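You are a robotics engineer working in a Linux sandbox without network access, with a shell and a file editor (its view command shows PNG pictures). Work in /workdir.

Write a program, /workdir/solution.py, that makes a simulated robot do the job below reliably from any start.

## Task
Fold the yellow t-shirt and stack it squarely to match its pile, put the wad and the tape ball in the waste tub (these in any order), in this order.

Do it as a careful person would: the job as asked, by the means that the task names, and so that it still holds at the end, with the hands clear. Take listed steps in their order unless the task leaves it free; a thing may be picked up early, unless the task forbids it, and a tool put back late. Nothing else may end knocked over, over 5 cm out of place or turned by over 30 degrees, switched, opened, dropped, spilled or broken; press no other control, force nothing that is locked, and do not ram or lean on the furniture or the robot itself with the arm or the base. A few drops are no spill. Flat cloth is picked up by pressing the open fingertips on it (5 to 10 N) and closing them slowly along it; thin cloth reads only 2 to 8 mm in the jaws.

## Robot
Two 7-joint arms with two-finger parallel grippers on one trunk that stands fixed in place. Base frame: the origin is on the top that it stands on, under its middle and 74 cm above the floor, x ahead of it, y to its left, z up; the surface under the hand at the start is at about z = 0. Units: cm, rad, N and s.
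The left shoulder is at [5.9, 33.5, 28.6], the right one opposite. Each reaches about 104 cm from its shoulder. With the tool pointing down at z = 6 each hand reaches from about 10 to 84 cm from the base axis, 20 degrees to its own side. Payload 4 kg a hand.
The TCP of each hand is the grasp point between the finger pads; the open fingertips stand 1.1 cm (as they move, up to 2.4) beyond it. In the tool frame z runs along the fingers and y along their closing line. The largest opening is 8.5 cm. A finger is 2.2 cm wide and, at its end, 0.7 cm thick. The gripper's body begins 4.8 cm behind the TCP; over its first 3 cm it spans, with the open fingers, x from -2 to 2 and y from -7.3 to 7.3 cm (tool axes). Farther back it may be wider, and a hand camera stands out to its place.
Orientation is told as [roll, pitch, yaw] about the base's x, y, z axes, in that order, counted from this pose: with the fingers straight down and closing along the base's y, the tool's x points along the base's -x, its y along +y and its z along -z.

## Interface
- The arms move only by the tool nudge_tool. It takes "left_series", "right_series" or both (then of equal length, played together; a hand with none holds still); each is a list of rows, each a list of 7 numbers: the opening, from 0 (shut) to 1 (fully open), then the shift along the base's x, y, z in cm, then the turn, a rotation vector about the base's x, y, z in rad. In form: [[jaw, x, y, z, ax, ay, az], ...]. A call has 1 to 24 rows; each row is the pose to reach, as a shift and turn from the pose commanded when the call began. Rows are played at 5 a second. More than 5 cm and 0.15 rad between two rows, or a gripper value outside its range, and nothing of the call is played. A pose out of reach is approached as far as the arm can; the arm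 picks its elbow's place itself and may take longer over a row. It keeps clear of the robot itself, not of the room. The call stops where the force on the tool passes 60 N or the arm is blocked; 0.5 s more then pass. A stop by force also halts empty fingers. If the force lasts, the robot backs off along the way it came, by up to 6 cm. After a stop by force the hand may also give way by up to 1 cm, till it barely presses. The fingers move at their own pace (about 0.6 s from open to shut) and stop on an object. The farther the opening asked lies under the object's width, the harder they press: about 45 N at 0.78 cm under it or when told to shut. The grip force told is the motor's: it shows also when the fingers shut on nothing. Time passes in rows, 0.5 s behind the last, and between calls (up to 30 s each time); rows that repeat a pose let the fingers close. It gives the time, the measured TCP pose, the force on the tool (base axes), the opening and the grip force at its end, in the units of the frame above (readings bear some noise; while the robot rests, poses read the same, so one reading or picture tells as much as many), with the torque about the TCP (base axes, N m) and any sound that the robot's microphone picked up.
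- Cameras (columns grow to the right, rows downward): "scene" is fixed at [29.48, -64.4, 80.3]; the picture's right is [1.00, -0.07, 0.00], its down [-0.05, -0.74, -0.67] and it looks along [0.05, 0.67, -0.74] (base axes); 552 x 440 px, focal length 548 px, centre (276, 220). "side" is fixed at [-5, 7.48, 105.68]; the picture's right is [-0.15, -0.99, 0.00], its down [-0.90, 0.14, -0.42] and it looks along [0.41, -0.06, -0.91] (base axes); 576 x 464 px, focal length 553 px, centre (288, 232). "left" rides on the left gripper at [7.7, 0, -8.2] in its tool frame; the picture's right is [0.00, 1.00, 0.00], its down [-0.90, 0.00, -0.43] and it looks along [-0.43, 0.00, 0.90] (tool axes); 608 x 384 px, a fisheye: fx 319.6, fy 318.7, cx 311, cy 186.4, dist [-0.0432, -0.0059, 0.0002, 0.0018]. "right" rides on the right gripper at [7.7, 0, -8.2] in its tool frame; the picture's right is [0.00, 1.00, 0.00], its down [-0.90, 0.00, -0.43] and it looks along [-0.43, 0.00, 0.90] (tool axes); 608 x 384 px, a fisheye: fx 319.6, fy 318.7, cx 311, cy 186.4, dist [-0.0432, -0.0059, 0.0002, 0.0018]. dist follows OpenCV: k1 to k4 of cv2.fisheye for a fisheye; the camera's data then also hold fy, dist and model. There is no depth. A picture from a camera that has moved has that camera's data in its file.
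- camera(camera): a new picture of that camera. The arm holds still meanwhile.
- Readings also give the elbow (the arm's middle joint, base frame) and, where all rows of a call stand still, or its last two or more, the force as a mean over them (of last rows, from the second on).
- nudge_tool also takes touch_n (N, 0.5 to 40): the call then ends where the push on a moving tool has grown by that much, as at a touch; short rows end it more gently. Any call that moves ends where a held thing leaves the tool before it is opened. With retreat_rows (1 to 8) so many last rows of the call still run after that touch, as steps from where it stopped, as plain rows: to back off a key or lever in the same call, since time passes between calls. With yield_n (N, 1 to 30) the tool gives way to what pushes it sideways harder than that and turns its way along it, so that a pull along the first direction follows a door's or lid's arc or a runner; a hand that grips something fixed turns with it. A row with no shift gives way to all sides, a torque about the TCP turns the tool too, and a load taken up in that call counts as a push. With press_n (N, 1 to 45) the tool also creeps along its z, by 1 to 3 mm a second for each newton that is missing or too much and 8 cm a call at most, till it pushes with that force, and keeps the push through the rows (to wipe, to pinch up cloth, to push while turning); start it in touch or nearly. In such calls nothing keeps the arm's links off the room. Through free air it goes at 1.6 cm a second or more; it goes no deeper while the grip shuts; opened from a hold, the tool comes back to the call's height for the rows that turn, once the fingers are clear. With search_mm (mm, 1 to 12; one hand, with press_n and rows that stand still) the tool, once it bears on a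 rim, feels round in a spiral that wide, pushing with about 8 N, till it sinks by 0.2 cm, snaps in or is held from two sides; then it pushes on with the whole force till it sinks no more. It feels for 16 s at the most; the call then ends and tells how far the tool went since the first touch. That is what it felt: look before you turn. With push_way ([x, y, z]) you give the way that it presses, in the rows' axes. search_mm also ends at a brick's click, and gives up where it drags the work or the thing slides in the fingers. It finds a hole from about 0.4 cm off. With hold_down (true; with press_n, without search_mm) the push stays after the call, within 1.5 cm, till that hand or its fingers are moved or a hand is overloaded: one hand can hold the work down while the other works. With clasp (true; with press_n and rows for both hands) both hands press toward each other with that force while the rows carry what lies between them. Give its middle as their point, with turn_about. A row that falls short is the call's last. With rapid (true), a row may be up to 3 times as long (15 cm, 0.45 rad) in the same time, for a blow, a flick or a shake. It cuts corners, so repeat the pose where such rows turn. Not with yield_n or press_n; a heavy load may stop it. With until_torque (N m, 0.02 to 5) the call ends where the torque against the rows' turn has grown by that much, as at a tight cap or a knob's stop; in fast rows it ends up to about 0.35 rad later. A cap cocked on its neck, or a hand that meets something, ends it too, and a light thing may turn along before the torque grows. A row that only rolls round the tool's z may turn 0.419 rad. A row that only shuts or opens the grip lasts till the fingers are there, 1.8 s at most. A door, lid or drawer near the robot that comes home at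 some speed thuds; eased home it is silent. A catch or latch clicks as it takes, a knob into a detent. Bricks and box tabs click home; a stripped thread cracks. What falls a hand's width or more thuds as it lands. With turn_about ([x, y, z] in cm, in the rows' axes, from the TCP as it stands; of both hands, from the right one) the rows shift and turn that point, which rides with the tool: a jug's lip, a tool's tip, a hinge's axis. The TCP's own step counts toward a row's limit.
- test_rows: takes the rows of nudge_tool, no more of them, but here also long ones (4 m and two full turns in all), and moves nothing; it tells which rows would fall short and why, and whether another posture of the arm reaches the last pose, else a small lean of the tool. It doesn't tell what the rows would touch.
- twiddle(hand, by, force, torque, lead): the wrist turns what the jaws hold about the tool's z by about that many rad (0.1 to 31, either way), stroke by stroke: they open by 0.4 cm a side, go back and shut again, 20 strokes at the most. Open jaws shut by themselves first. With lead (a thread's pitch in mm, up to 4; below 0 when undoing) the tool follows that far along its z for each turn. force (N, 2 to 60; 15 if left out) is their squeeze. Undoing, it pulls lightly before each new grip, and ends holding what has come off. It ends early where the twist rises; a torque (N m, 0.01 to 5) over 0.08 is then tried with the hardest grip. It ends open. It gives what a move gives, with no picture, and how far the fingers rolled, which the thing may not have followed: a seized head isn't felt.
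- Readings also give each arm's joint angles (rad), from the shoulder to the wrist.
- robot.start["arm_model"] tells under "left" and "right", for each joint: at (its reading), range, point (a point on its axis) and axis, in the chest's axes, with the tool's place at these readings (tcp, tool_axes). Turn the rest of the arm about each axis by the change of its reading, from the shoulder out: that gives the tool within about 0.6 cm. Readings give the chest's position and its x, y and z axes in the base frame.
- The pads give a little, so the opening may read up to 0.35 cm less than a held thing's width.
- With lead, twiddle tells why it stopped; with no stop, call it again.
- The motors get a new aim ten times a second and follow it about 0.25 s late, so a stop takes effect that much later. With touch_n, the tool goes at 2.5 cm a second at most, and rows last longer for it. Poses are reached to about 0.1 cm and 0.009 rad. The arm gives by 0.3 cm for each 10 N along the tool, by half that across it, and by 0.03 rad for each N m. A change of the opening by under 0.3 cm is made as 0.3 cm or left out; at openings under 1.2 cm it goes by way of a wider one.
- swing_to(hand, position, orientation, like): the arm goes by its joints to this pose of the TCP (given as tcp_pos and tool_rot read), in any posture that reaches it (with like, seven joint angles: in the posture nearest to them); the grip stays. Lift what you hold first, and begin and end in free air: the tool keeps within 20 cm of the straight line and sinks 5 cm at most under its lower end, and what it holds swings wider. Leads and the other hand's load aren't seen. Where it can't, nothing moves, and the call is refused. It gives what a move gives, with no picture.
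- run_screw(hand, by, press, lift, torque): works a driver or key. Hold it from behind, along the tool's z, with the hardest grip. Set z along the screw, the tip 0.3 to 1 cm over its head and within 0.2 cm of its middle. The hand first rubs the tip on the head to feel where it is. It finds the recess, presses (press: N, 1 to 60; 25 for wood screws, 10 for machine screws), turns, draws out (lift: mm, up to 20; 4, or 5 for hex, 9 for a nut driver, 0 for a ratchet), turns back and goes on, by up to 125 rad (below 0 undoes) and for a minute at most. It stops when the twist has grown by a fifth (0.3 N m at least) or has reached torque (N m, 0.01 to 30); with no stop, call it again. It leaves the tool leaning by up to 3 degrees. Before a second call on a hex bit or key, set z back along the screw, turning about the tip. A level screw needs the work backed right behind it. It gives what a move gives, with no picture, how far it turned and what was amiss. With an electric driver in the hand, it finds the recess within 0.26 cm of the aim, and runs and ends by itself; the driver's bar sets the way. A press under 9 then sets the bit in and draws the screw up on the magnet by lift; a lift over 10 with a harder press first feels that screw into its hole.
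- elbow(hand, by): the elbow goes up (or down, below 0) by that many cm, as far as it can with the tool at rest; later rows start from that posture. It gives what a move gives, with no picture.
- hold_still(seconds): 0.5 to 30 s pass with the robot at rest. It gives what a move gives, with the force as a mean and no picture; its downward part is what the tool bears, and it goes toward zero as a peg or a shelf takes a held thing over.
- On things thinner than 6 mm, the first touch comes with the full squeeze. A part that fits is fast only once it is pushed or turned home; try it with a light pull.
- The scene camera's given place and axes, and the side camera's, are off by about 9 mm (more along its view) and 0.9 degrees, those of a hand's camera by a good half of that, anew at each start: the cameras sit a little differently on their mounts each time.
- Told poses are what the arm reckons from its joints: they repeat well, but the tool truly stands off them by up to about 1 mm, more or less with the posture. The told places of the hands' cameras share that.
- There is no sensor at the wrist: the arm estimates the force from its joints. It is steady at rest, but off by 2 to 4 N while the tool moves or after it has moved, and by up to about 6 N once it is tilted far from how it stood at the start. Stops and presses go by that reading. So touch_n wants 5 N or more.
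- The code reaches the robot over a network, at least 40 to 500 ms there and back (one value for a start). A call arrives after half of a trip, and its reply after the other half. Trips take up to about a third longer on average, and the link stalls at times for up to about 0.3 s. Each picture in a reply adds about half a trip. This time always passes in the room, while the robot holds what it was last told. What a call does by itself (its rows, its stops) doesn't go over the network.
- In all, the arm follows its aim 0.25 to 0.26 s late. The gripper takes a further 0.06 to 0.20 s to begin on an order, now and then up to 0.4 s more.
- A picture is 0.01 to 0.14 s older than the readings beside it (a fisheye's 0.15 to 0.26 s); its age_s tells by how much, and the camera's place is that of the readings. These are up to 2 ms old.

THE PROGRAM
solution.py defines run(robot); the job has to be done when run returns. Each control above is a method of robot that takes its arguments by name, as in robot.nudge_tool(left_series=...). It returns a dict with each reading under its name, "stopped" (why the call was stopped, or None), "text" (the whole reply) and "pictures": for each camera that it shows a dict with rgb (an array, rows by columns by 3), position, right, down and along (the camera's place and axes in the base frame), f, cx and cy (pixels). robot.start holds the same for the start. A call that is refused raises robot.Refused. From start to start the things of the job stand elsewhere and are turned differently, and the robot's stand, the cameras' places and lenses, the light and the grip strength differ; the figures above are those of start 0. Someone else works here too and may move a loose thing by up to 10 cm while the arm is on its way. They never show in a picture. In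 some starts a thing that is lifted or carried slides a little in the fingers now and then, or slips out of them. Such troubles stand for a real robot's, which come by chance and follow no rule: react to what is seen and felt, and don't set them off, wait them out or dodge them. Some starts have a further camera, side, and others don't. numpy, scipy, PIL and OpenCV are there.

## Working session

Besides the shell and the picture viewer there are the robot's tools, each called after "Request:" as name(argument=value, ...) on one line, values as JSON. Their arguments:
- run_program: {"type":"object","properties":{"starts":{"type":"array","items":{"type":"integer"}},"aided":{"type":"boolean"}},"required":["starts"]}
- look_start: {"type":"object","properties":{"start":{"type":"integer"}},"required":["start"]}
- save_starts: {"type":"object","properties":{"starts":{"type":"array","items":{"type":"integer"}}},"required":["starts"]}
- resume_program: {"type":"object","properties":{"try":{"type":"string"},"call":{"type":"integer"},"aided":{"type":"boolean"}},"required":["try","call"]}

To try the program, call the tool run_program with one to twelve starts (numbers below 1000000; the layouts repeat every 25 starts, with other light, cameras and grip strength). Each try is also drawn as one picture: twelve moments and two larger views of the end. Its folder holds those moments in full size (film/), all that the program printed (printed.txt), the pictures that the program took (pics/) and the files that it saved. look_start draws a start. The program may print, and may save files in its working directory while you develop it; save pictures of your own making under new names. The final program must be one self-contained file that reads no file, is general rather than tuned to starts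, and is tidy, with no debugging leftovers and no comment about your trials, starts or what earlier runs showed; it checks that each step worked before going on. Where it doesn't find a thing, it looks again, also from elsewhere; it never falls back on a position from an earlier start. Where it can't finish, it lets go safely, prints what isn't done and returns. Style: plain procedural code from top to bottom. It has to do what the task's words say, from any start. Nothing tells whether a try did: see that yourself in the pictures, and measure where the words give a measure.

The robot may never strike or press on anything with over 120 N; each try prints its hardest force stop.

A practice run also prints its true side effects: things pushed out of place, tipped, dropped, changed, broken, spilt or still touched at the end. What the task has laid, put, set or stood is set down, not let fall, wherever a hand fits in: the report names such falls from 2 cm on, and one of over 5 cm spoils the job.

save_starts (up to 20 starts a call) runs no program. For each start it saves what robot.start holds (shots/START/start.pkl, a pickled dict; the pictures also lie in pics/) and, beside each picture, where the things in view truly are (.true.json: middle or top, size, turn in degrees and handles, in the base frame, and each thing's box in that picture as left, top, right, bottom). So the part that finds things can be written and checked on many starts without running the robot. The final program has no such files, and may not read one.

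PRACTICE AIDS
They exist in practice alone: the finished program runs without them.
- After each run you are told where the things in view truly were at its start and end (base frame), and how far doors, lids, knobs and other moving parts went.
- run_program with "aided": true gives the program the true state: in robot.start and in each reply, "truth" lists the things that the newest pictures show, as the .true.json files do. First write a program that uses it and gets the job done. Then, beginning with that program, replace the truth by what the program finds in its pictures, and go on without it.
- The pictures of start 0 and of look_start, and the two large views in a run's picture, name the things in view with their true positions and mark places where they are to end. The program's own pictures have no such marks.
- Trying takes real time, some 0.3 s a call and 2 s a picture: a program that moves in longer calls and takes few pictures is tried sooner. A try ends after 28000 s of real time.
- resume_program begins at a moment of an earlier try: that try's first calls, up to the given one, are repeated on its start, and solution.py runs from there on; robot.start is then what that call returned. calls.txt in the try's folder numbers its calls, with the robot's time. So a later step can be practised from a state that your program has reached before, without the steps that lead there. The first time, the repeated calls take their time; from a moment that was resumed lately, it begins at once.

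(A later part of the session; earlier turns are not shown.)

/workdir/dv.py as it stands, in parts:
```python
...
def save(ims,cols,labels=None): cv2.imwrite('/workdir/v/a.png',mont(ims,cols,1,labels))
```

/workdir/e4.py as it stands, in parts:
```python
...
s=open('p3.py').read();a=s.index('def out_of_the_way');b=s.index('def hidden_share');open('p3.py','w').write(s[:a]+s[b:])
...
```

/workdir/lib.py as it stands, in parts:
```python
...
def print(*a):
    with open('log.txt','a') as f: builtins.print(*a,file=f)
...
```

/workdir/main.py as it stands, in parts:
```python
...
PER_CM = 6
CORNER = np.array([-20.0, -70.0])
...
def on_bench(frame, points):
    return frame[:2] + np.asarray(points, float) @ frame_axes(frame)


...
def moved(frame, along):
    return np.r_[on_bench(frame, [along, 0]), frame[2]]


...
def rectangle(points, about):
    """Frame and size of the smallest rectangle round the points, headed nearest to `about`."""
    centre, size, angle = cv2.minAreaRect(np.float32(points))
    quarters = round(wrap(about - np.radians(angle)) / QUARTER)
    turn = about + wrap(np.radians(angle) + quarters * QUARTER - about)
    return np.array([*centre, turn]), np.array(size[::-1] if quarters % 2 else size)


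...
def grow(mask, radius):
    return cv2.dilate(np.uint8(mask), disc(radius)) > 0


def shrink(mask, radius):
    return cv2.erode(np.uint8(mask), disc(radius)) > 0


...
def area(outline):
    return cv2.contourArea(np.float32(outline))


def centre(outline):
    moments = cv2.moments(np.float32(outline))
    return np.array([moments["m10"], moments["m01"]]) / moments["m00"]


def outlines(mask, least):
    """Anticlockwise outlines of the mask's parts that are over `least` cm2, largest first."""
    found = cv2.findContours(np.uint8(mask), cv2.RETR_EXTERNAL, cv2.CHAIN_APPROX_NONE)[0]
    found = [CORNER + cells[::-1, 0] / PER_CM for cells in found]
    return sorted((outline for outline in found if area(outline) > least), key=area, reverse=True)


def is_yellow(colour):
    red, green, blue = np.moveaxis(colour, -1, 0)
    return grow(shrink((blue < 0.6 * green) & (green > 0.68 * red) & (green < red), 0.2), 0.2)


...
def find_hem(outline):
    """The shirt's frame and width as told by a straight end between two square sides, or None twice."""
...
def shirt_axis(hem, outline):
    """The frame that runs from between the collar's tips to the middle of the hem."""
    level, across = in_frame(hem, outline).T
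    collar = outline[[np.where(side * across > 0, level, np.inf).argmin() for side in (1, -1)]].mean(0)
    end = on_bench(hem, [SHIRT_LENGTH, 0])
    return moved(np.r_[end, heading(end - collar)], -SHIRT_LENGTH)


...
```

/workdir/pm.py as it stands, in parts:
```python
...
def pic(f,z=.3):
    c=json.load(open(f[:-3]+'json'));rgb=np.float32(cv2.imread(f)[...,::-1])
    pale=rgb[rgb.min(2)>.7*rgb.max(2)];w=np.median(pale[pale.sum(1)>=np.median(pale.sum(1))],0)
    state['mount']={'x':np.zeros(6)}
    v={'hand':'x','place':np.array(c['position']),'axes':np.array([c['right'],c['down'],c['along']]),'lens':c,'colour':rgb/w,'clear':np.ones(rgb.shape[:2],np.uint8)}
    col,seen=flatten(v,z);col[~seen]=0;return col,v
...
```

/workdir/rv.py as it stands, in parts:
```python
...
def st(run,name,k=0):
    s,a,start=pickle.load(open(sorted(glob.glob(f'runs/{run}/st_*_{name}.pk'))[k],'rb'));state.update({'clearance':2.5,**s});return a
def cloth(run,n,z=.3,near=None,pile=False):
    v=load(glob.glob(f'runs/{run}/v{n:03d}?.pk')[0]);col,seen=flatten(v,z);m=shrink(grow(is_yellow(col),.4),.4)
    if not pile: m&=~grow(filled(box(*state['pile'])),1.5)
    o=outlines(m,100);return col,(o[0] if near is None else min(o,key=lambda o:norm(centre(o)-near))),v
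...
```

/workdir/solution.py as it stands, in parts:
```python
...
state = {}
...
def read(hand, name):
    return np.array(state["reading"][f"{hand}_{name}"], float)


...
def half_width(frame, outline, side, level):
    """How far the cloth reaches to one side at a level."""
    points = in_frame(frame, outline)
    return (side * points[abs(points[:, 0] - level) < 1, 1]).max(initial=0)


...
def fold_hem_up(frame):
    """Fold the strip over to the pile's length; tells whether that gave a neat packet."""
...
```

View /workdir/v/a.png

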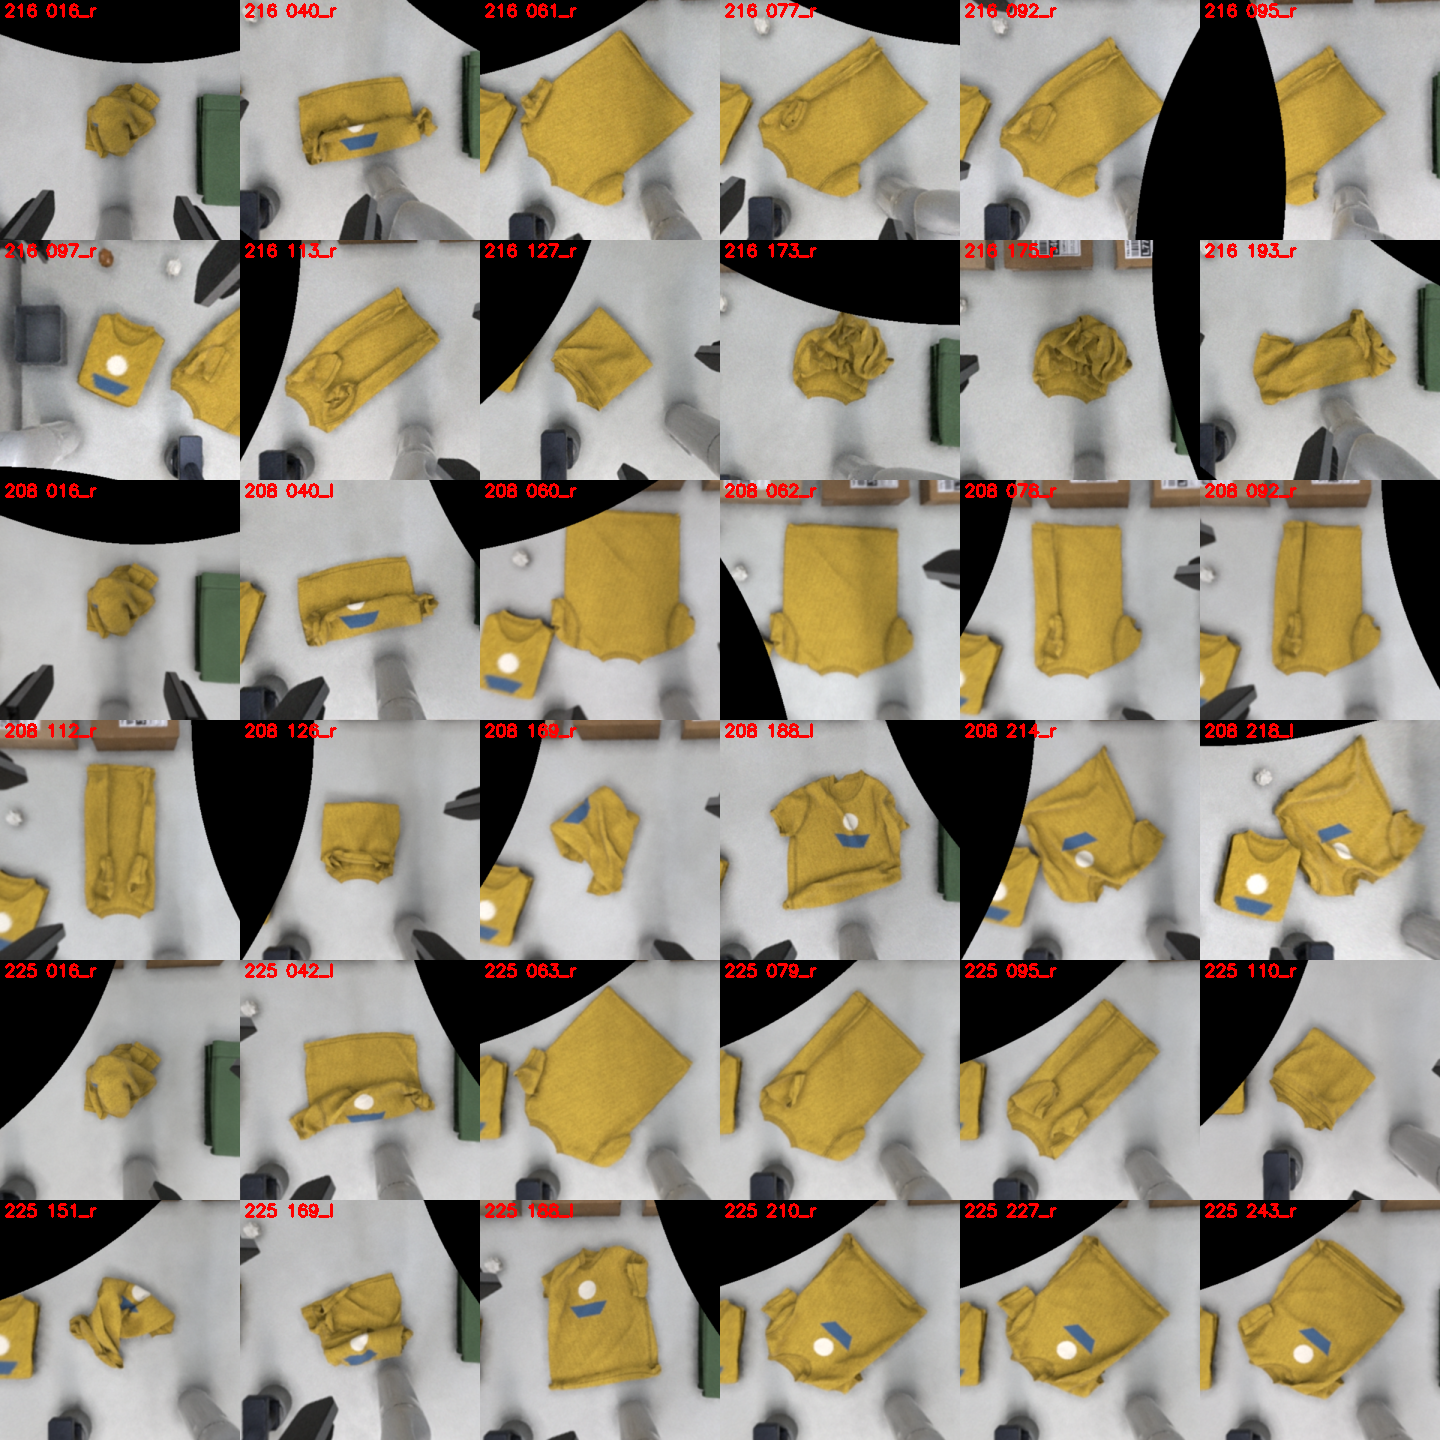

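```bash
cd /workdir && for s in 201 204 218; do ls runs/043_start$s/pics | grep png | tr '\n' ' '; echo; done; cat > t36.py <<'E'
from pm import *
def crop(col,f,s=9,w=(52,30)):
    g=np.dstack(np.meshgrid(np.linspace(w[0]/2,-w[0]/2,w[0]*s),np.linspace(w[1]/2,-w[1]/2,w[1]*s),indexing='ij'))
    m=np.float32((on_bench(f,g)-CORNER)*PER_CM);return np.uint8(np.clip(cv2.remap(col,m,None,cv2.INTER_CUBIC)*200,0,255))[...,::-1].copy()
if __name__=='__main__':
  ims=[];lab=[]
  for a in sys.argv[1:]:
    run,n0,n1,h=a.split(':');col_=[]
    for n,z,w in((n0,.3,(50,30)),(n1,.8,(30,30))):
        col,v=pic(glob.glob(f'runs/{run}/pics/{int(n):03d}*.png')[0],z);o=min(outlines(is_yellow(col),100),key=lambda o:centre(o)[1]);f,s=rectangle(o,float(h))
        print(run,n,f,s,area(o)/s.prod());col_.append(crop(col,f,9,w))
    ims.append(np.vstack(col_));lab.append(run)
  save(ims,6,lab)
E
python t36.py 043_start216:113:127:-.8 043_start208:112:126:0 043_start225:95:110:-.7; grep -h -B1 "^fold_hem_up" runs/03[458]*/log.txt | grep cloth
```

```text
000_left.png 000_right.png 000_scene.png 000_side.png 004_left.png 005_right.png 010_left.png 011_right.png 015_right.png 039_left.png 059_right.png 064_left.png 081_right.png 098_right.png 113_right.png 117_left.png 121_right.png 142_left.png 144_left.png 146_left.png 153_left.png 161_left.png 163_left.png 165_left.png 168_left.png 
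000_left.png 000_right.png 000_scene.png 000_side.png 004_left.png 005_right.png 010_left.png 011_right.png 015_right.png 038_right.png 058_right.png 063_left.png 080_right.png 097_right.png 109_right.png 124_right.png 129_left.png 133_right.png 156_left.png 158_left.png 160_left.png 167_left.png 175_left.png 177_left.png 179_left.png 185_left.png 193_left.png 
000_left.png 000_right.png 000_scene.png 000_side.png 005_left.png 006_right.png 012_left.png 013_right.png 017_right.png 046_right.png 067_right.png 072_left.png 076_right.png 079_right.png 096_right.png 116_right.png 134_right.png 138_left.png 142_right.png 168_left.png 172_right.png 175_left.png 182_left.png 189_left.png 194_right.png 198_left.png 205_left.png 212_left.png 
043_start216 113 [ 28.18 -17.63  -0.89] [43.14 21.22] 0.9047000248721908
043_start216 127 [22.07 -9.73 -0.86] [22.37 21.53] 0.8877552806154829
043_start208 112 [ 41.67 -18.33   0.  ] [42.33 19.33] 0.9362952313484609
043_start208 126 [ 30.48 -19.15  -0.02] [22.13 21.26] 0.8697622881727597
043_start225 95 [ 28.93 -16.58  -0.76] [43.94 21.23] 0.947283782988223
043_start225 110 [22.33 -9.8  -0.73] [22.99 22.88] 0.8732851259100751
  cloth #78 rect [ 27.9 -10.8] -40 [21.9 19.1] area 382
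  cloth #79 rect [ 26.9 -23.4] 40 [22.9 20.1] area 422
  cloth #79 rect [23.9 -8. ] -41 [22.  19.2] area 392
  cloth #80 rect [ 22.9 -10.6] -38 [22.7 20.4] area 413
  cloth #92 rect [28.1  4.5] -33 [19.5 22.3] area 392
  cloth #96 rect [25.2  9.8] -24 [19.8 23.1] area 397
  cloth #89 rect [24.6 -8.5] -41 [22.7 20.6] area 406
  cloth #89 rect [25.  -9.3] -35 [23.2 20.8] area 407
  cloth #86 rect [24.6 -1.4] -8 [22.4 20.7] area 400
  cloth #93 rect [25.9 -8. ] -36 [21.9 20.9] area 408
  cloth #89 rect [26.6 -7.8] -37 [22.4 20.8] area 397
  cloth #96 rect [27.1  5.6] -30 [20.1 22.8] area 396
  cloth #79 rect [ 22.8 -10.8] -41 [22.  19.4] area 384
  cloth #80 rect [25.6 -0.7] -10 [22.5 20.2] area 418
  cloth #79 rect [24.9 -9.2] -40 [23.  20.5] area 423
  cloth #106 rect [26.8  4.9] -30 [20.3 23. ] area 420
  cloth #98 rect [ 23.2 -12. ] -5 [19.9 23.5] area 424
```

View /workdir/v/a.png

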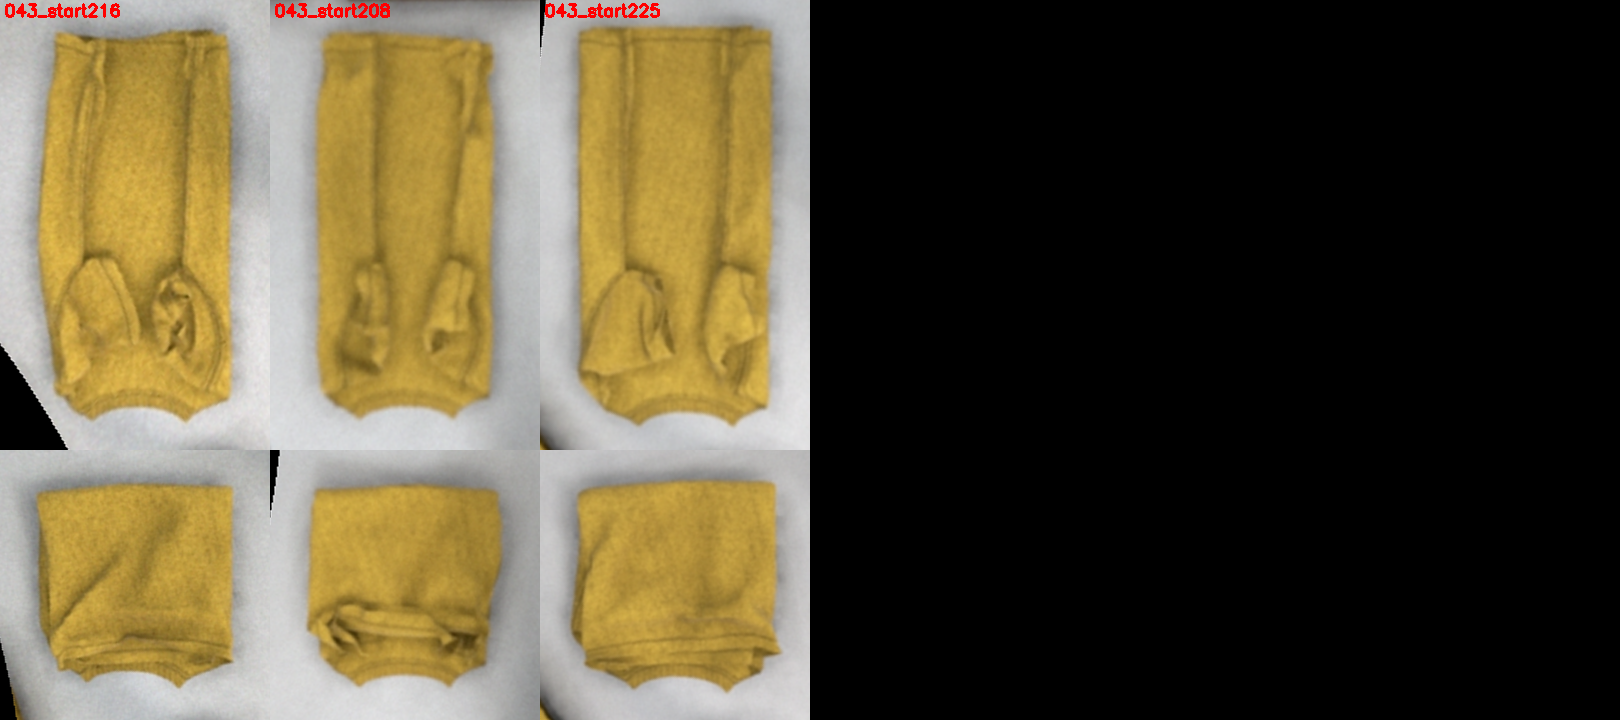

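```bash
cd /workdir && for r in 024 027 028 029 030 031 032 033 034 035 038; do f=$(ls -d runs/${r}_* | head -1); m=$(grep -o "m2[0-9]*" $f/solution.py | head -1); echo "== $r $(ls -d runs/${r}_* | wc -l)"; awk '/^def fold_side/{p=1} /^def /&&!/fold_side/{p=0} p' ver/$m.py | grep -E "half" | cut -c1-150; done; cat > t37.py <<'E'
from t27 import *
for r in sys.argv[1:]:
  for d in sorted(glob.glob(f'runs/{r}*')):
    run=d[5:]
    if not glob.glob(d+'/st_*fold_hem_up.pk'): continue
    fr=st(run,'fold_hem_up')[0];o=state['shirt'];w=np.array([[half_width(fr,o,s,l) for l in (6,14,22,30,41)] for s in(1,-1)])
    L=open(d+'/log.txt').read();m=re.search(r'cloth #(\d+).*\nfold_hem_up',L);s=''
    if m:
        p=cloth(run,int(m[1]),.8,centre(o))[1];f,sz=rectangle(p,fr[2]);s=f"{sz} "+str(np.array([sum(half_width(f,p,k,l) for k in(1,-1)) for l in(-7,-3,3,9)]))
    print(run[1:3],run[9:].ljust(3),f"half {state['size'][1]/2:.1f} n{len(state['folds'])}",w[0],w[1],'width',w.sum(0),'packet',s)
E
python t37.py 024 027 028 029 030 031 032 033 034 035 036 037 038
```

```text
== 024 6
    half = state["size"][1] / 2
        hem = half_width(frame, state["shirt"], side, SHIRT_LENGTH - 3, SHIRT_LENGTH - 1)
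        points = [(level[sleeve], min(side * across[sleeve], 19.5) - 1.5, half + 1),
                  (SHIRT_LENGTH - 2, hem - 1.15, half + 0.4)]
        points = [point for point in points if point[1] > half + 1.2]
== 027 6
    half = state["size"][1] / 2
        points = [(level[sleeve], min(side * across[sleeve], 19.5) - 1.5, half + 0.8),
                  (SHIRT_LENGTH - 2, half_width(frame, state["shirt"], side, SHIRT_LENGTH - 2) - 1.15, half + 0.4)]
        points = [(level, out, min(line, out - 2)) for level, out, line in points if out > half + 1.2]
== 028 1
    half = state["size"][1] / 2
        points = [(level[sleeve], min(side * across[sleeve], 19.5) - 1.5, half + 0.8),
                  (SHIRT_LENGTH - 2, half_width(frame, state["shirt"], side, SHIRT_LENGTH - 2) - 1.15, half + 0.4)]
        points = [(level, out, min(line, out - 2)) for level, out, line in points if out > half + 1.2]
== 029 1
    half = state["size"][1] / 2
        points = [(level[sleeve], min(side * across[sleeve], 19.5) - 1.5, half + 0.8),
                  (SHIRT_LENGTH - 2, half_width(frame, state["shirt"], side, SHIRT_LENGTH - 2) - 1.15, half + 0.4)]
        points = [(level, out, min(line, out - 2)) for level, out, line in points if out > half + 1.2]
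== 030 1
    half = state["size"][1] / 2
        points = [(level[sleeve], min(side * across[sleeve], 19.5) - 1.5, half + 0.8),
                  (SHIRT_LENGTH - 2, half_width(frame, state["shirt"], side, SHIRT_LENGTH - 2) - 1.15, half + 0.4)]
        points = [(level, out, min(line, out - 2)) for level, out, line in points if out > half + 1.2]
== 031 1
    half = state["size"][1] / 2
        points = [(level[sleeve], min(side * across[sleeve], 19.5) - 1.5, half + 0.8),
                  (SHIRT_LENGTH - 2, half_width(frame, state["shirt"], side, SHIRT_LENGTH - 2) - 1.15, half + 0.4)]
        points = [(level, out, min(line, out - 2)) for level, out, line in points if out > half + 1.2]
== 032 1
    half = state["size"][1] / 2
        points = [(level[sleeve], min(side * across[sleeve], 19.5) - 1.5, half + 0.8),
                  (SHIRT_LENGTH - 2, half_width(frame, state["shirt"], side, SHIRT_LENGTH - 2) - 1.15, half + 0.4)]
        points = [(level, out, min(line, out - 2)) for level, out, line in points if out > half + 1.2]
== 033 1
    half = state["size"][1] / 2
        points = [(level[sleeve], min(side * across[sleeve], 19.5) - 1.5, half + 0.8),
                  (SHIRT_LENGTH - 2, half_width(frame, state["shirt"], side, SHIRT_LENGTH - 2) - 1.15, half + 0.4)]
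        points = [(level, out, min(line, out - 2)) for level, out, line in points if out > half + 1.2]
== 034 6
    half = state["size"][1] / 2
        points = [(level[sleeve], min(side * across[sleeve], 19.5) - 1.5, half + 0.8),
                  (SHIRT_LENGTH - 2, half_width(frame, state["shirt"], side, SHIRT_LENGTH - 2) - 1.15, half + 0.4)]
        points = [(level, out, min(line, out - 2)) for level, out, line in points if out > half + 0.6]
== 035 6
    half = state["size"][1] / 2
        points = [(level[sleeve], min(side * across[sleeve], 19.5) - 1.5, half + 2.3),
                  (SHIRT_LENGTH - 2, half_width(frame, state["shirt"], side, SHIRT_LENGTH - 2) - 1.15, half + 0.8)]
        points = [(level, out, min(line, out - 2)) for level, out, line in points if out > half + 0.6]
                draw_in(ways, frame, side, half)
== 038 6
    half = state["size"][1] / 2
        points = [(level[sleeve], min(side * across[sleeve], 19.5) - 1.5, half + 0.8),
                  (SHIRT_LENGTH - 2, half_width(frame, state["shirt"], side, SHIRT_LENGTH - 2) - 1.15, half + 0.4)]
        points = [(level, out, min(line, out - 2)) for level, out, line in points if out > half + 0.6]Traceback (most recent call last):
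  File "/workdir/t37.py", line 10, in <module>
    print(run[1:3],run[9:].ljust(3),f"half {state['size'][1]/2:.1f} n{len(state['folds'])}",w[0],w[1],'width',w.sum(0),'packet',s)
                                                                          ~~~~~^^^^^^^^^
KeyError: 'folds'
```

```bash
cd /workdir && sed -i "s/state\['folds'\]/state.get('folds',[])/" t37.py; python t37.py 020 021 022 023 024 027 034 035 036 037 038; cat > t38.py <<'E'
from t27 import *
from t36 import crop
A=[];B=[];lab=[]
for r in sys.argv[1:]:
  for d in sorted(glob.glob(f'runs/{r}*' if '_' not in r else f'runs/{r}')):
    run=d[5:]
    if not glob.glob(d+'/st_*fold_hem_up.pk'): continue
    fr=st(run,'fold_hem_up')[0];c=centre(state['shirt'])
    for name,out in(('fold_side',A),('fold_hem_up',B)):
        n=int(sorted(glob.glob(d+f'/st_*{name}.pk'))[0].split('st_')[1][:3]);im=crop(cloth(run,n,.3,c)[0],moved(fr,22),5,(48,48))
        for y in(-9.45,9.45): cv2.line(im,(int((24+y)*5),0),(int((24+y)*5),240),(0,0,255))
        out.append(im)
    lab.append(run)
ims=[];L=[]
for k in range(0,len(A),6):
    pad=[0*A[0]]*(6-len(A[k:k+6]));ims+=A[k:k+6]+pad+B[k:k+6]+pad;L+=(lab[k:k+6]+['']*len(pad))*2
save(ims,6,L)
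E
python t38.py 027 034 038
```

```text
Traceback (most recent call last):
  File "/workdir/t37.py", line 10, in <module>
    print(run[1:3],run[9:].ljust(3),f"half {state['size'][1]/2:.1f} n{len(state.get('folds',[]))}",w[0],w[1],'width',w.sum(0),'packet',s)
                                            ~~~~~^^^^^^^^
KeyError: 'size'
```

View /workdir/v/a.png

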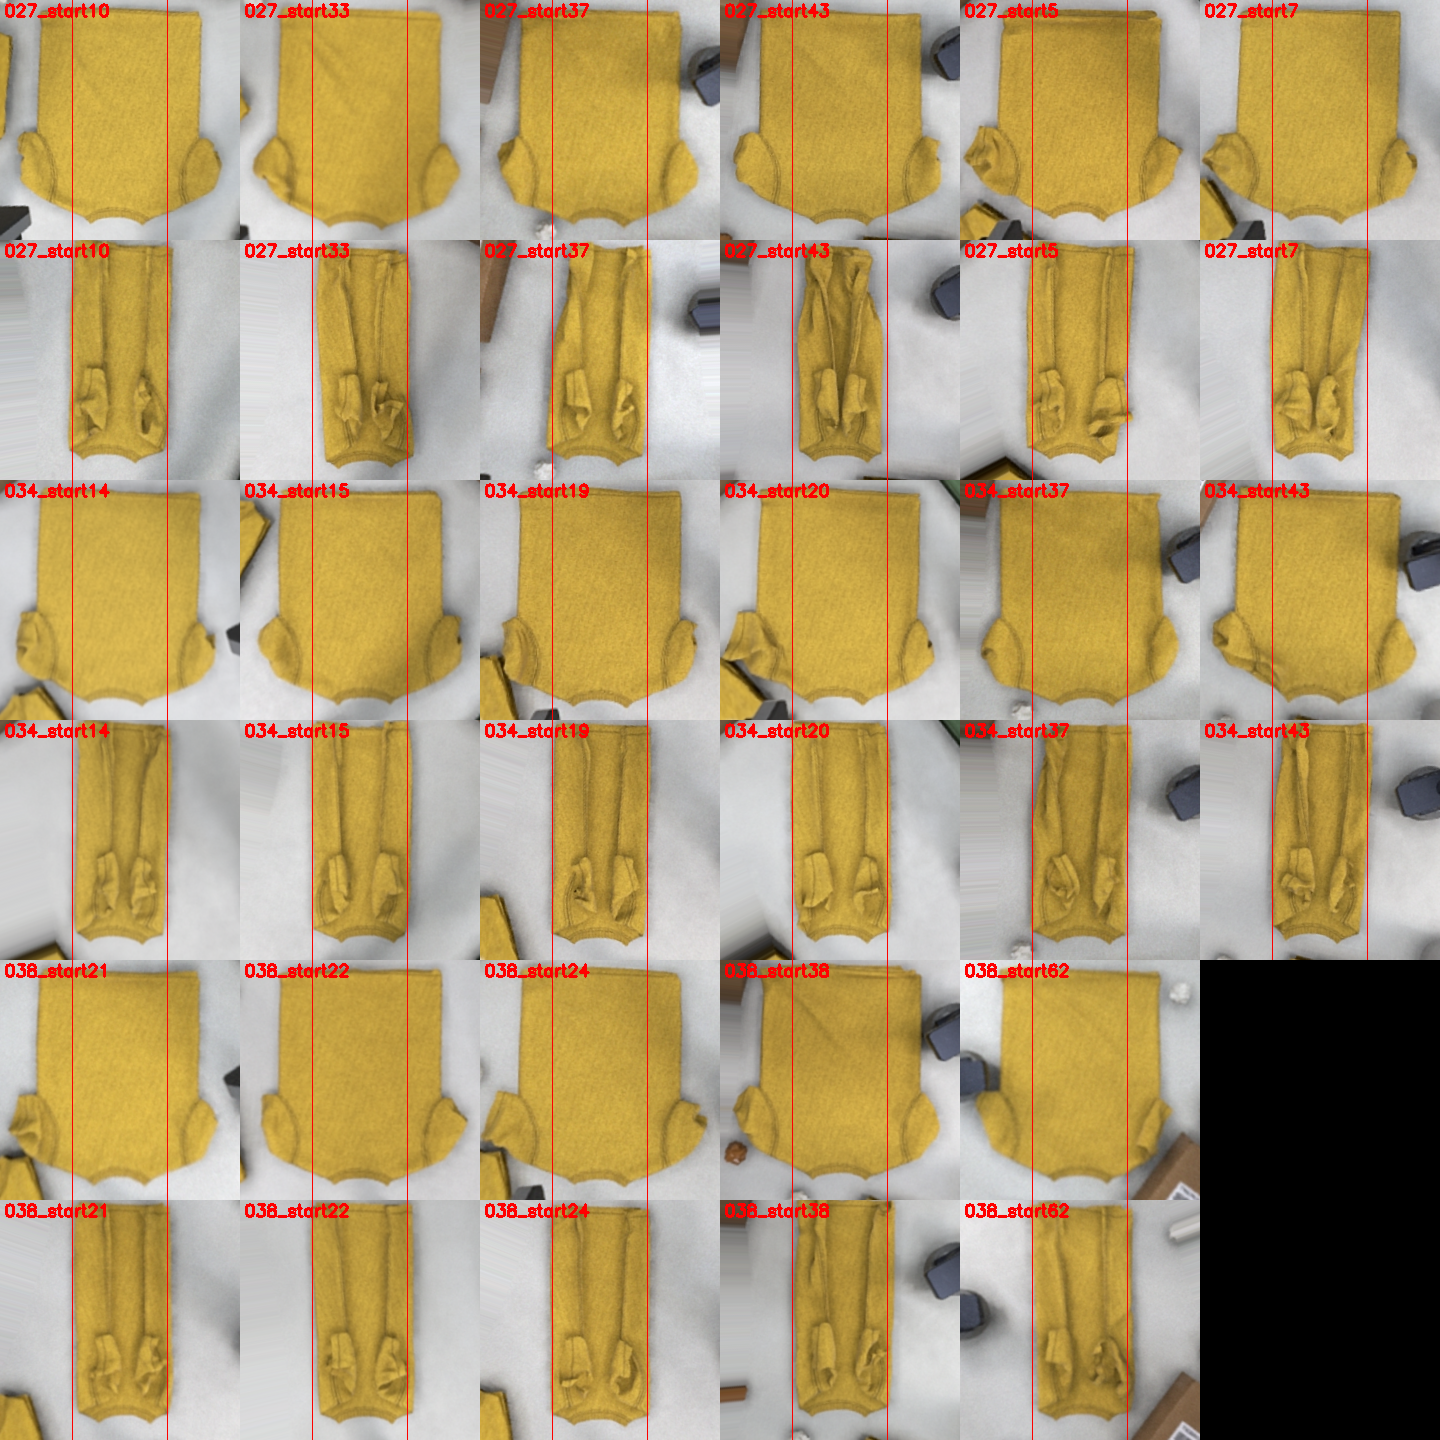

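```bash
cd /workdir && python t37.py 024 027 034 038; cat > t39.py <<'E'
from t36 import *
ims=[];lab=[]
for a in sys.argv[1:]:
    run,*ns=a.split(':');fr=None
    for n in ns:
        col,v=pic(glob.glob(f'runs/{run}/pics/{int(n):03d}*.png')[0])
        if fr is None:
            o=outlines(grow(shrink(is_yellow(col),3),3.6)&is_yellow(col),100)[0];fr=shirt_axis(find_hem(o)[0],o)
        im=crop(col,moved(fr,22),5,(50,50))
        for y in(-9.45,9.45): cv2.line(im,(int((25+y)*5),0),(int((25+y)*5),250),(0,0,255))
        ims.append(im);lab.append(run[9:]+' '+n)
    ims+=[0*im]*(6-len(ns));lab+=['']*(6-len(ns))
save(ims,6,lab)
E
python t39.py 043_start216:61:77:92:113:127 043_start225:63:79:95:110 043_start208:62:78:92:112:126 043_start201:64:81:98:113 043_start204:63:80:97:109:124 043_start218:79:96:116:134
```

```text
24 0   half 9.3 n0 [8.4 9.  9.4 9.7 9.4] [10.7 10.8 10.5 10.3 10.2] width [19.2 19.9 19.8 19.9 19.6] packet [22.6 20.5] [19.9 19.8 19.9 20.5]
24 1   half 9.5 n0 [9.1 8.9 8.8 8.7 8.6] [10.  10.2 10.4 10.5 10.4] width [19.  19.1 19.3 19.2 19. ] packet [22.6 20.3] [19.3 19.8 19.8 20.2]
24 11  half 9.8 n0 [8.5 8.7 8.9 9.1 8.9] [10.2 10.1 10.4 10.5 10.6] width [18.7 18.8 19.3 19.6 19.4] packet [22.8 19.8] [19.5 19.1 19.5 19.7]
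24 13  half 9.4 n0 [ 9.9 10.  10.   9.9  8.5] [8.7 9.  9.5 9.8 9.8] width [18.6 19.  19.5 19.7 18.2] packet [23.5 20.8] [19.4 20.4 20.4 20.8]
27 10  half 9.7 n2 [10.2 10.   9.8  9.8  9.1] [ 9.1  9.5  9.6 10.  10.3] width [19.3 19.5 19.4 19.8 19.5] packet [22.7 20.2] [19.6 19.9 20.  19.8]
27 33  half 9.2 n2 [7.1 7.5 8.1 8.5 8.2] [10.7  9.8  9.8  9.8  9.6] width [17.7 17.4 17.9 18.3 17.8] packet [23.4 19.1] [18.3 18.9 17.9 18.5]
27 37  half 9.5 n2 [10.6 10.2  9.5  8.3  6.1] [ 8.7  9.1  9.7 10.1 10.1] width [19.3 19.2 19.2 18.4 16.2] packet [43.6 19.2] [18.8 18.9 18.7 17.1]
27 43  half 9.4 n2 [8.1 8.1 8.3 8.1 6.9] [8.1 8.2 8.5 8.1 6.3] width [16.3 16.3 16.8 16.2 13.2] packet [42.6 16.7] [16.2 16.5 16.6 14.8]
27 5   half 10.0 n2 [10.5 10.5 10.4 10.6  9.9] [ 7.5  9.5  9.6 10.1 10.8] width [18.  20.  19.9 20.6 20.6] packet [21.9 22.7] [21.1 22.6 21.3 21.1]
27 7   half 9.2 n2 [9.1 9.6 9.9 9.8 8.8] [6.6 6.6 7.2 8.7 9.9] width [15.7 16.2 17.  18.5 18.7] packet [21.9 18.7] [18.5 18.4 18.6 18.7]
34 14  half 9.4 n2 [8.9 8.8 8.7 8.4 8.3] [ 8.7  9.   9.4 10.1 10.1] width [17.6 17.8 18.  18.5 18.4] packet [21.9 19.1] [19.1 18.6 18.8 18.6]
34 15  half 9.9 n2 [9.2 9.2 9.4 9.5 9.5] [ 9.4 10.  10.2 10.3 10.1] width [18.6 19.2 19.6 19.8 19.7] packet [22.9 20.1] [19.8 19.7 19.9 20.1]
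34 19  half 9.3 n2 [9.5 9.3 9.2 9.2 9. ] [ 8.9  9.2  9.3  9.8 10. ] width [18.4 18.4 18.5 19.  19. ] packet [22.  19.2] [19.  18.9 19.1 19.1]
34 20  half 9.7 n2 [8.3 9.2 9.5 9.7 9.5] [10.  10.2 10.1 10.1  9.7] width [18.3 19.3 19.6 19.8 19.3] packet [22.7 20.4] [19.4 20.  20.  20.3]
34 37  half 9.6 n2 [9.7 9.5 9.4 8.9 7. ] [ 9.2  9.   9.4  9.9 10.3] width [18.9 18.5 18.8 18.8 17.3] packet [22.3 19.5] [18.6 18.8 18.8 19.5]
34 43  half 9.4 n2 [9.4 9.6 9.3 9.  7.6] [ 8.   8.9  9.4 10.1 10.3] width [17.4 18.4 18.7 19.  17.9] packet [23.1 19.8] [18.  18.1 19.  19.7]
38 21  half 9.5 n2 [8.5 8.5 8.8 9.  9. ] [10.2 10.5 10.2 10.1  9.9] width [18.7 19.  19.  19.1 18.9] packet [22.  19.4] [19.3 18.9 18.8 19.1]
38 22  half 9.6 n2 [8.1 8.4 8.8 9.2 9.6] [10.6 10.8 10.6 10.6 10.4] width [18.7 19.2 19.4 19.8 20. ] packet [22.5 20.2] [20.1 20.2 20.1 19.9]
38 24  half 9.5 n2 [9.6 9.7 9.8 9.8 9.6] [9.8 9.8 9.7 9.8 9.9] width [19.5 19.5 19.5 19.7 19.5] packet [23.  20.5] [19.5 19.2 19.9 20.5]
38 38  half 9.4 n2 [8.4 8.7 9.  9.  8.4] [ 9.8 10.3 10.6 10.8 10.8] width [18.1 19.  19.6 19.8 19.2] packet [23.  20.3] [19.5 19.5 19.7 20.3]
38 62  half 9.4 n2 [8.2 8.4 8.7 9.  9.5] [10.5 10.8 10.5 10.2 10.4] width [18.7 19.2 19.2 19.3 19.9] packet [23.5 19.9] [19.3 19.7 19.8 19.8]
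```

View /workdir/v/a.png

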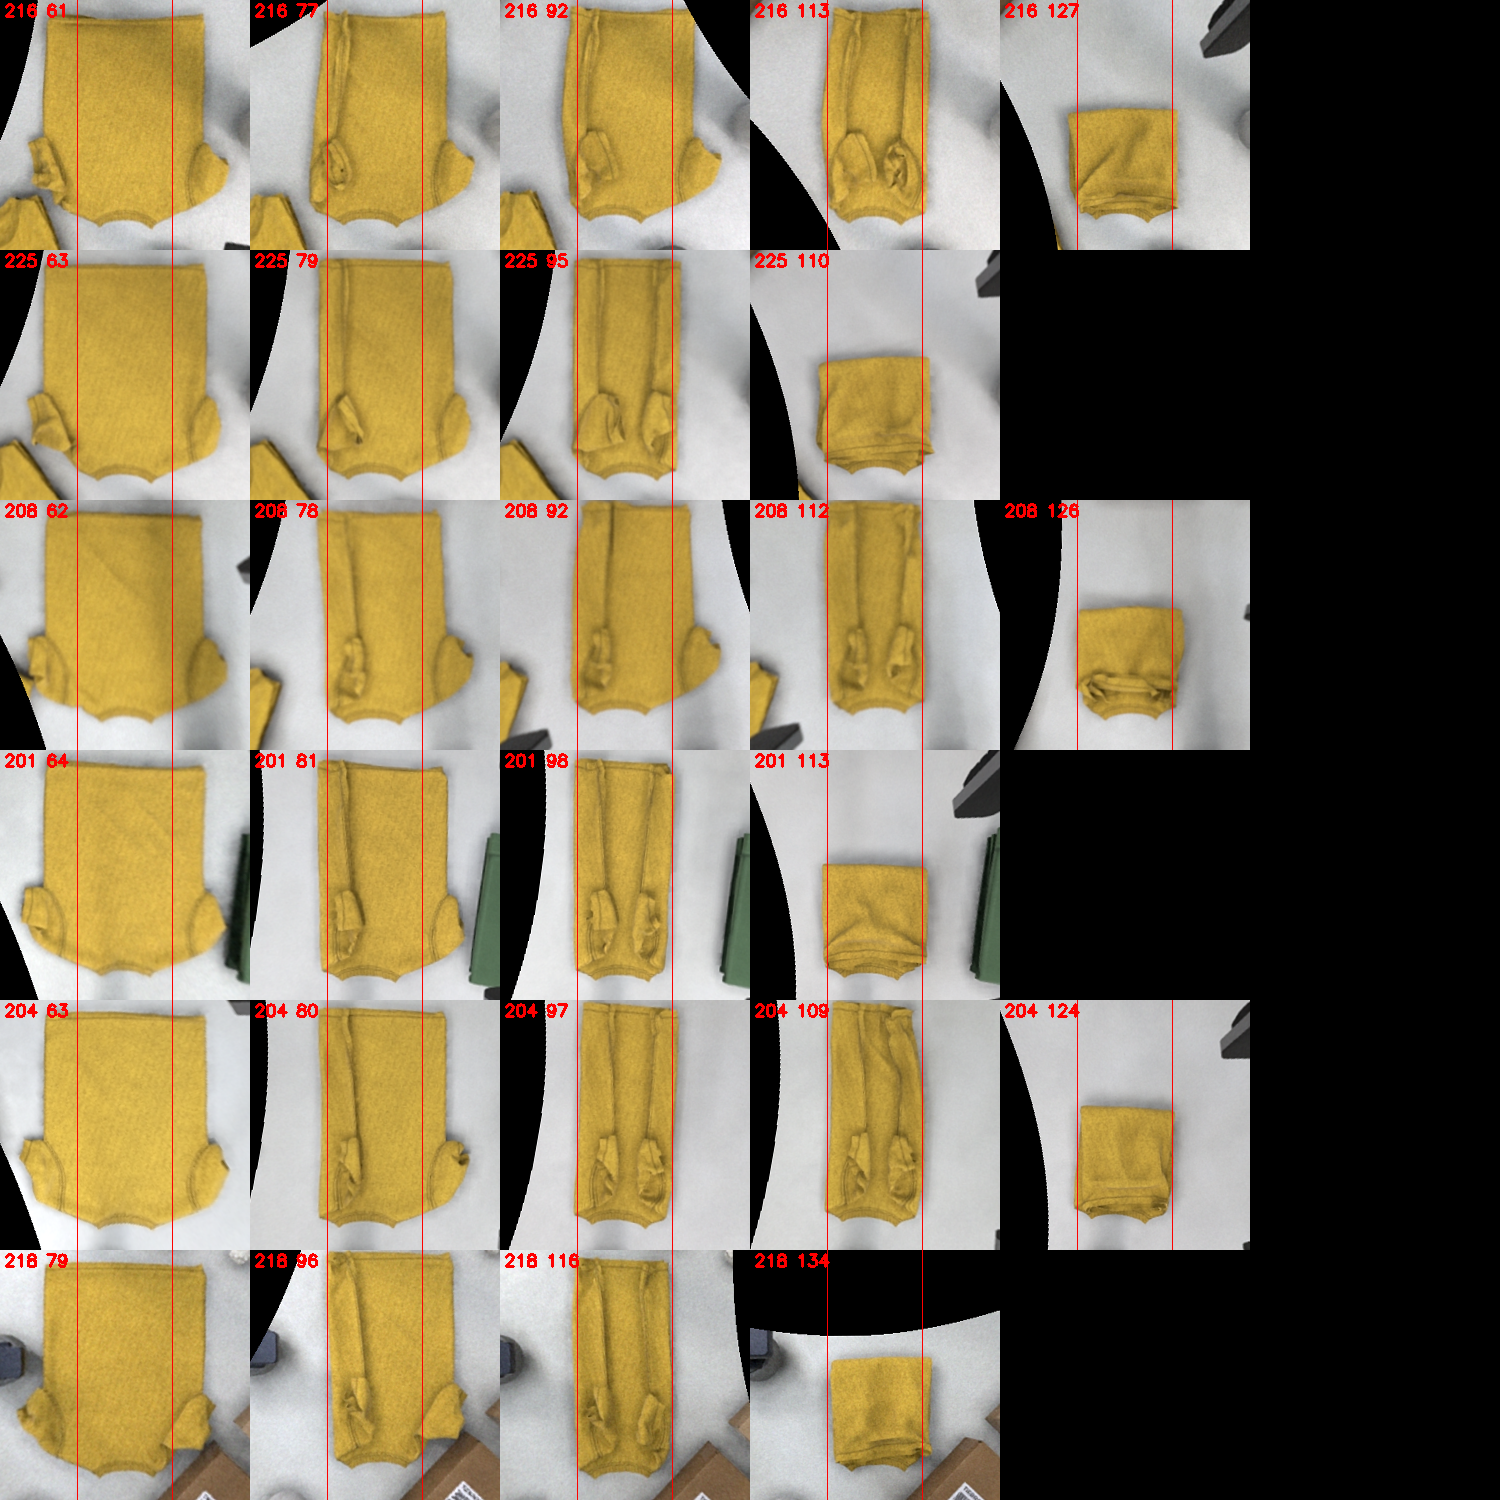

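```bash
cd /workdir && tail -n 22 runs/043_start201/calls.txt | tr '\n' ';'; python - <<'E'
from pm import *
d='runs/043_start201/pics/'
save([cv2.imread(d+f) for f in('146_left.png','153_left.png','161_left.png')]+[cv2.imread('runs/043_start204/pics/167_left.png')],2)
for f in('146_left','153_left'): print(open(d+f+'.json').read()[:150])
E
```

```text
113 483.9 s swing_to;114 484.1 s camera;115 486.2 s nudge_tool;116 489.0 s nudge_tool;117 490.9 s nudge_tool;118 492.9 s nudge_tool;119 498.0 s swing_to;120 498.3 s camera;121 507.0 s swing_to;122 508.1 s nudge_tool;123 511.4 s nudge_tool;124 514.4 s nudge_tool;125 521.8 s swing_to;126 527.6 s nudge_tool;127 527.9 s camera;128 535.9 s swing_to;129 536.1 s camera;130 543.2 s swing_to;131 543.4 s camera;132 552.7 s swing_to;133 553.0 s camera;134 556.7 s nudge_tool;{"position": [56.38, 34.06, 26.34], "right": [0.0104, -0.9999, -0.0026], "down": [-0.9893, -0.0107, 0.1454], "along": [-0.1454, 0.001, -0.9894], "f": 
{"position": [37.77, 72.68, 35.99], "right": [0.9921, 0.1253, -0.0036], "down": [0.1227, -0.9635, 0.2379], "along": [0.0263, -0.2365, -0.9713], "f": 3
```

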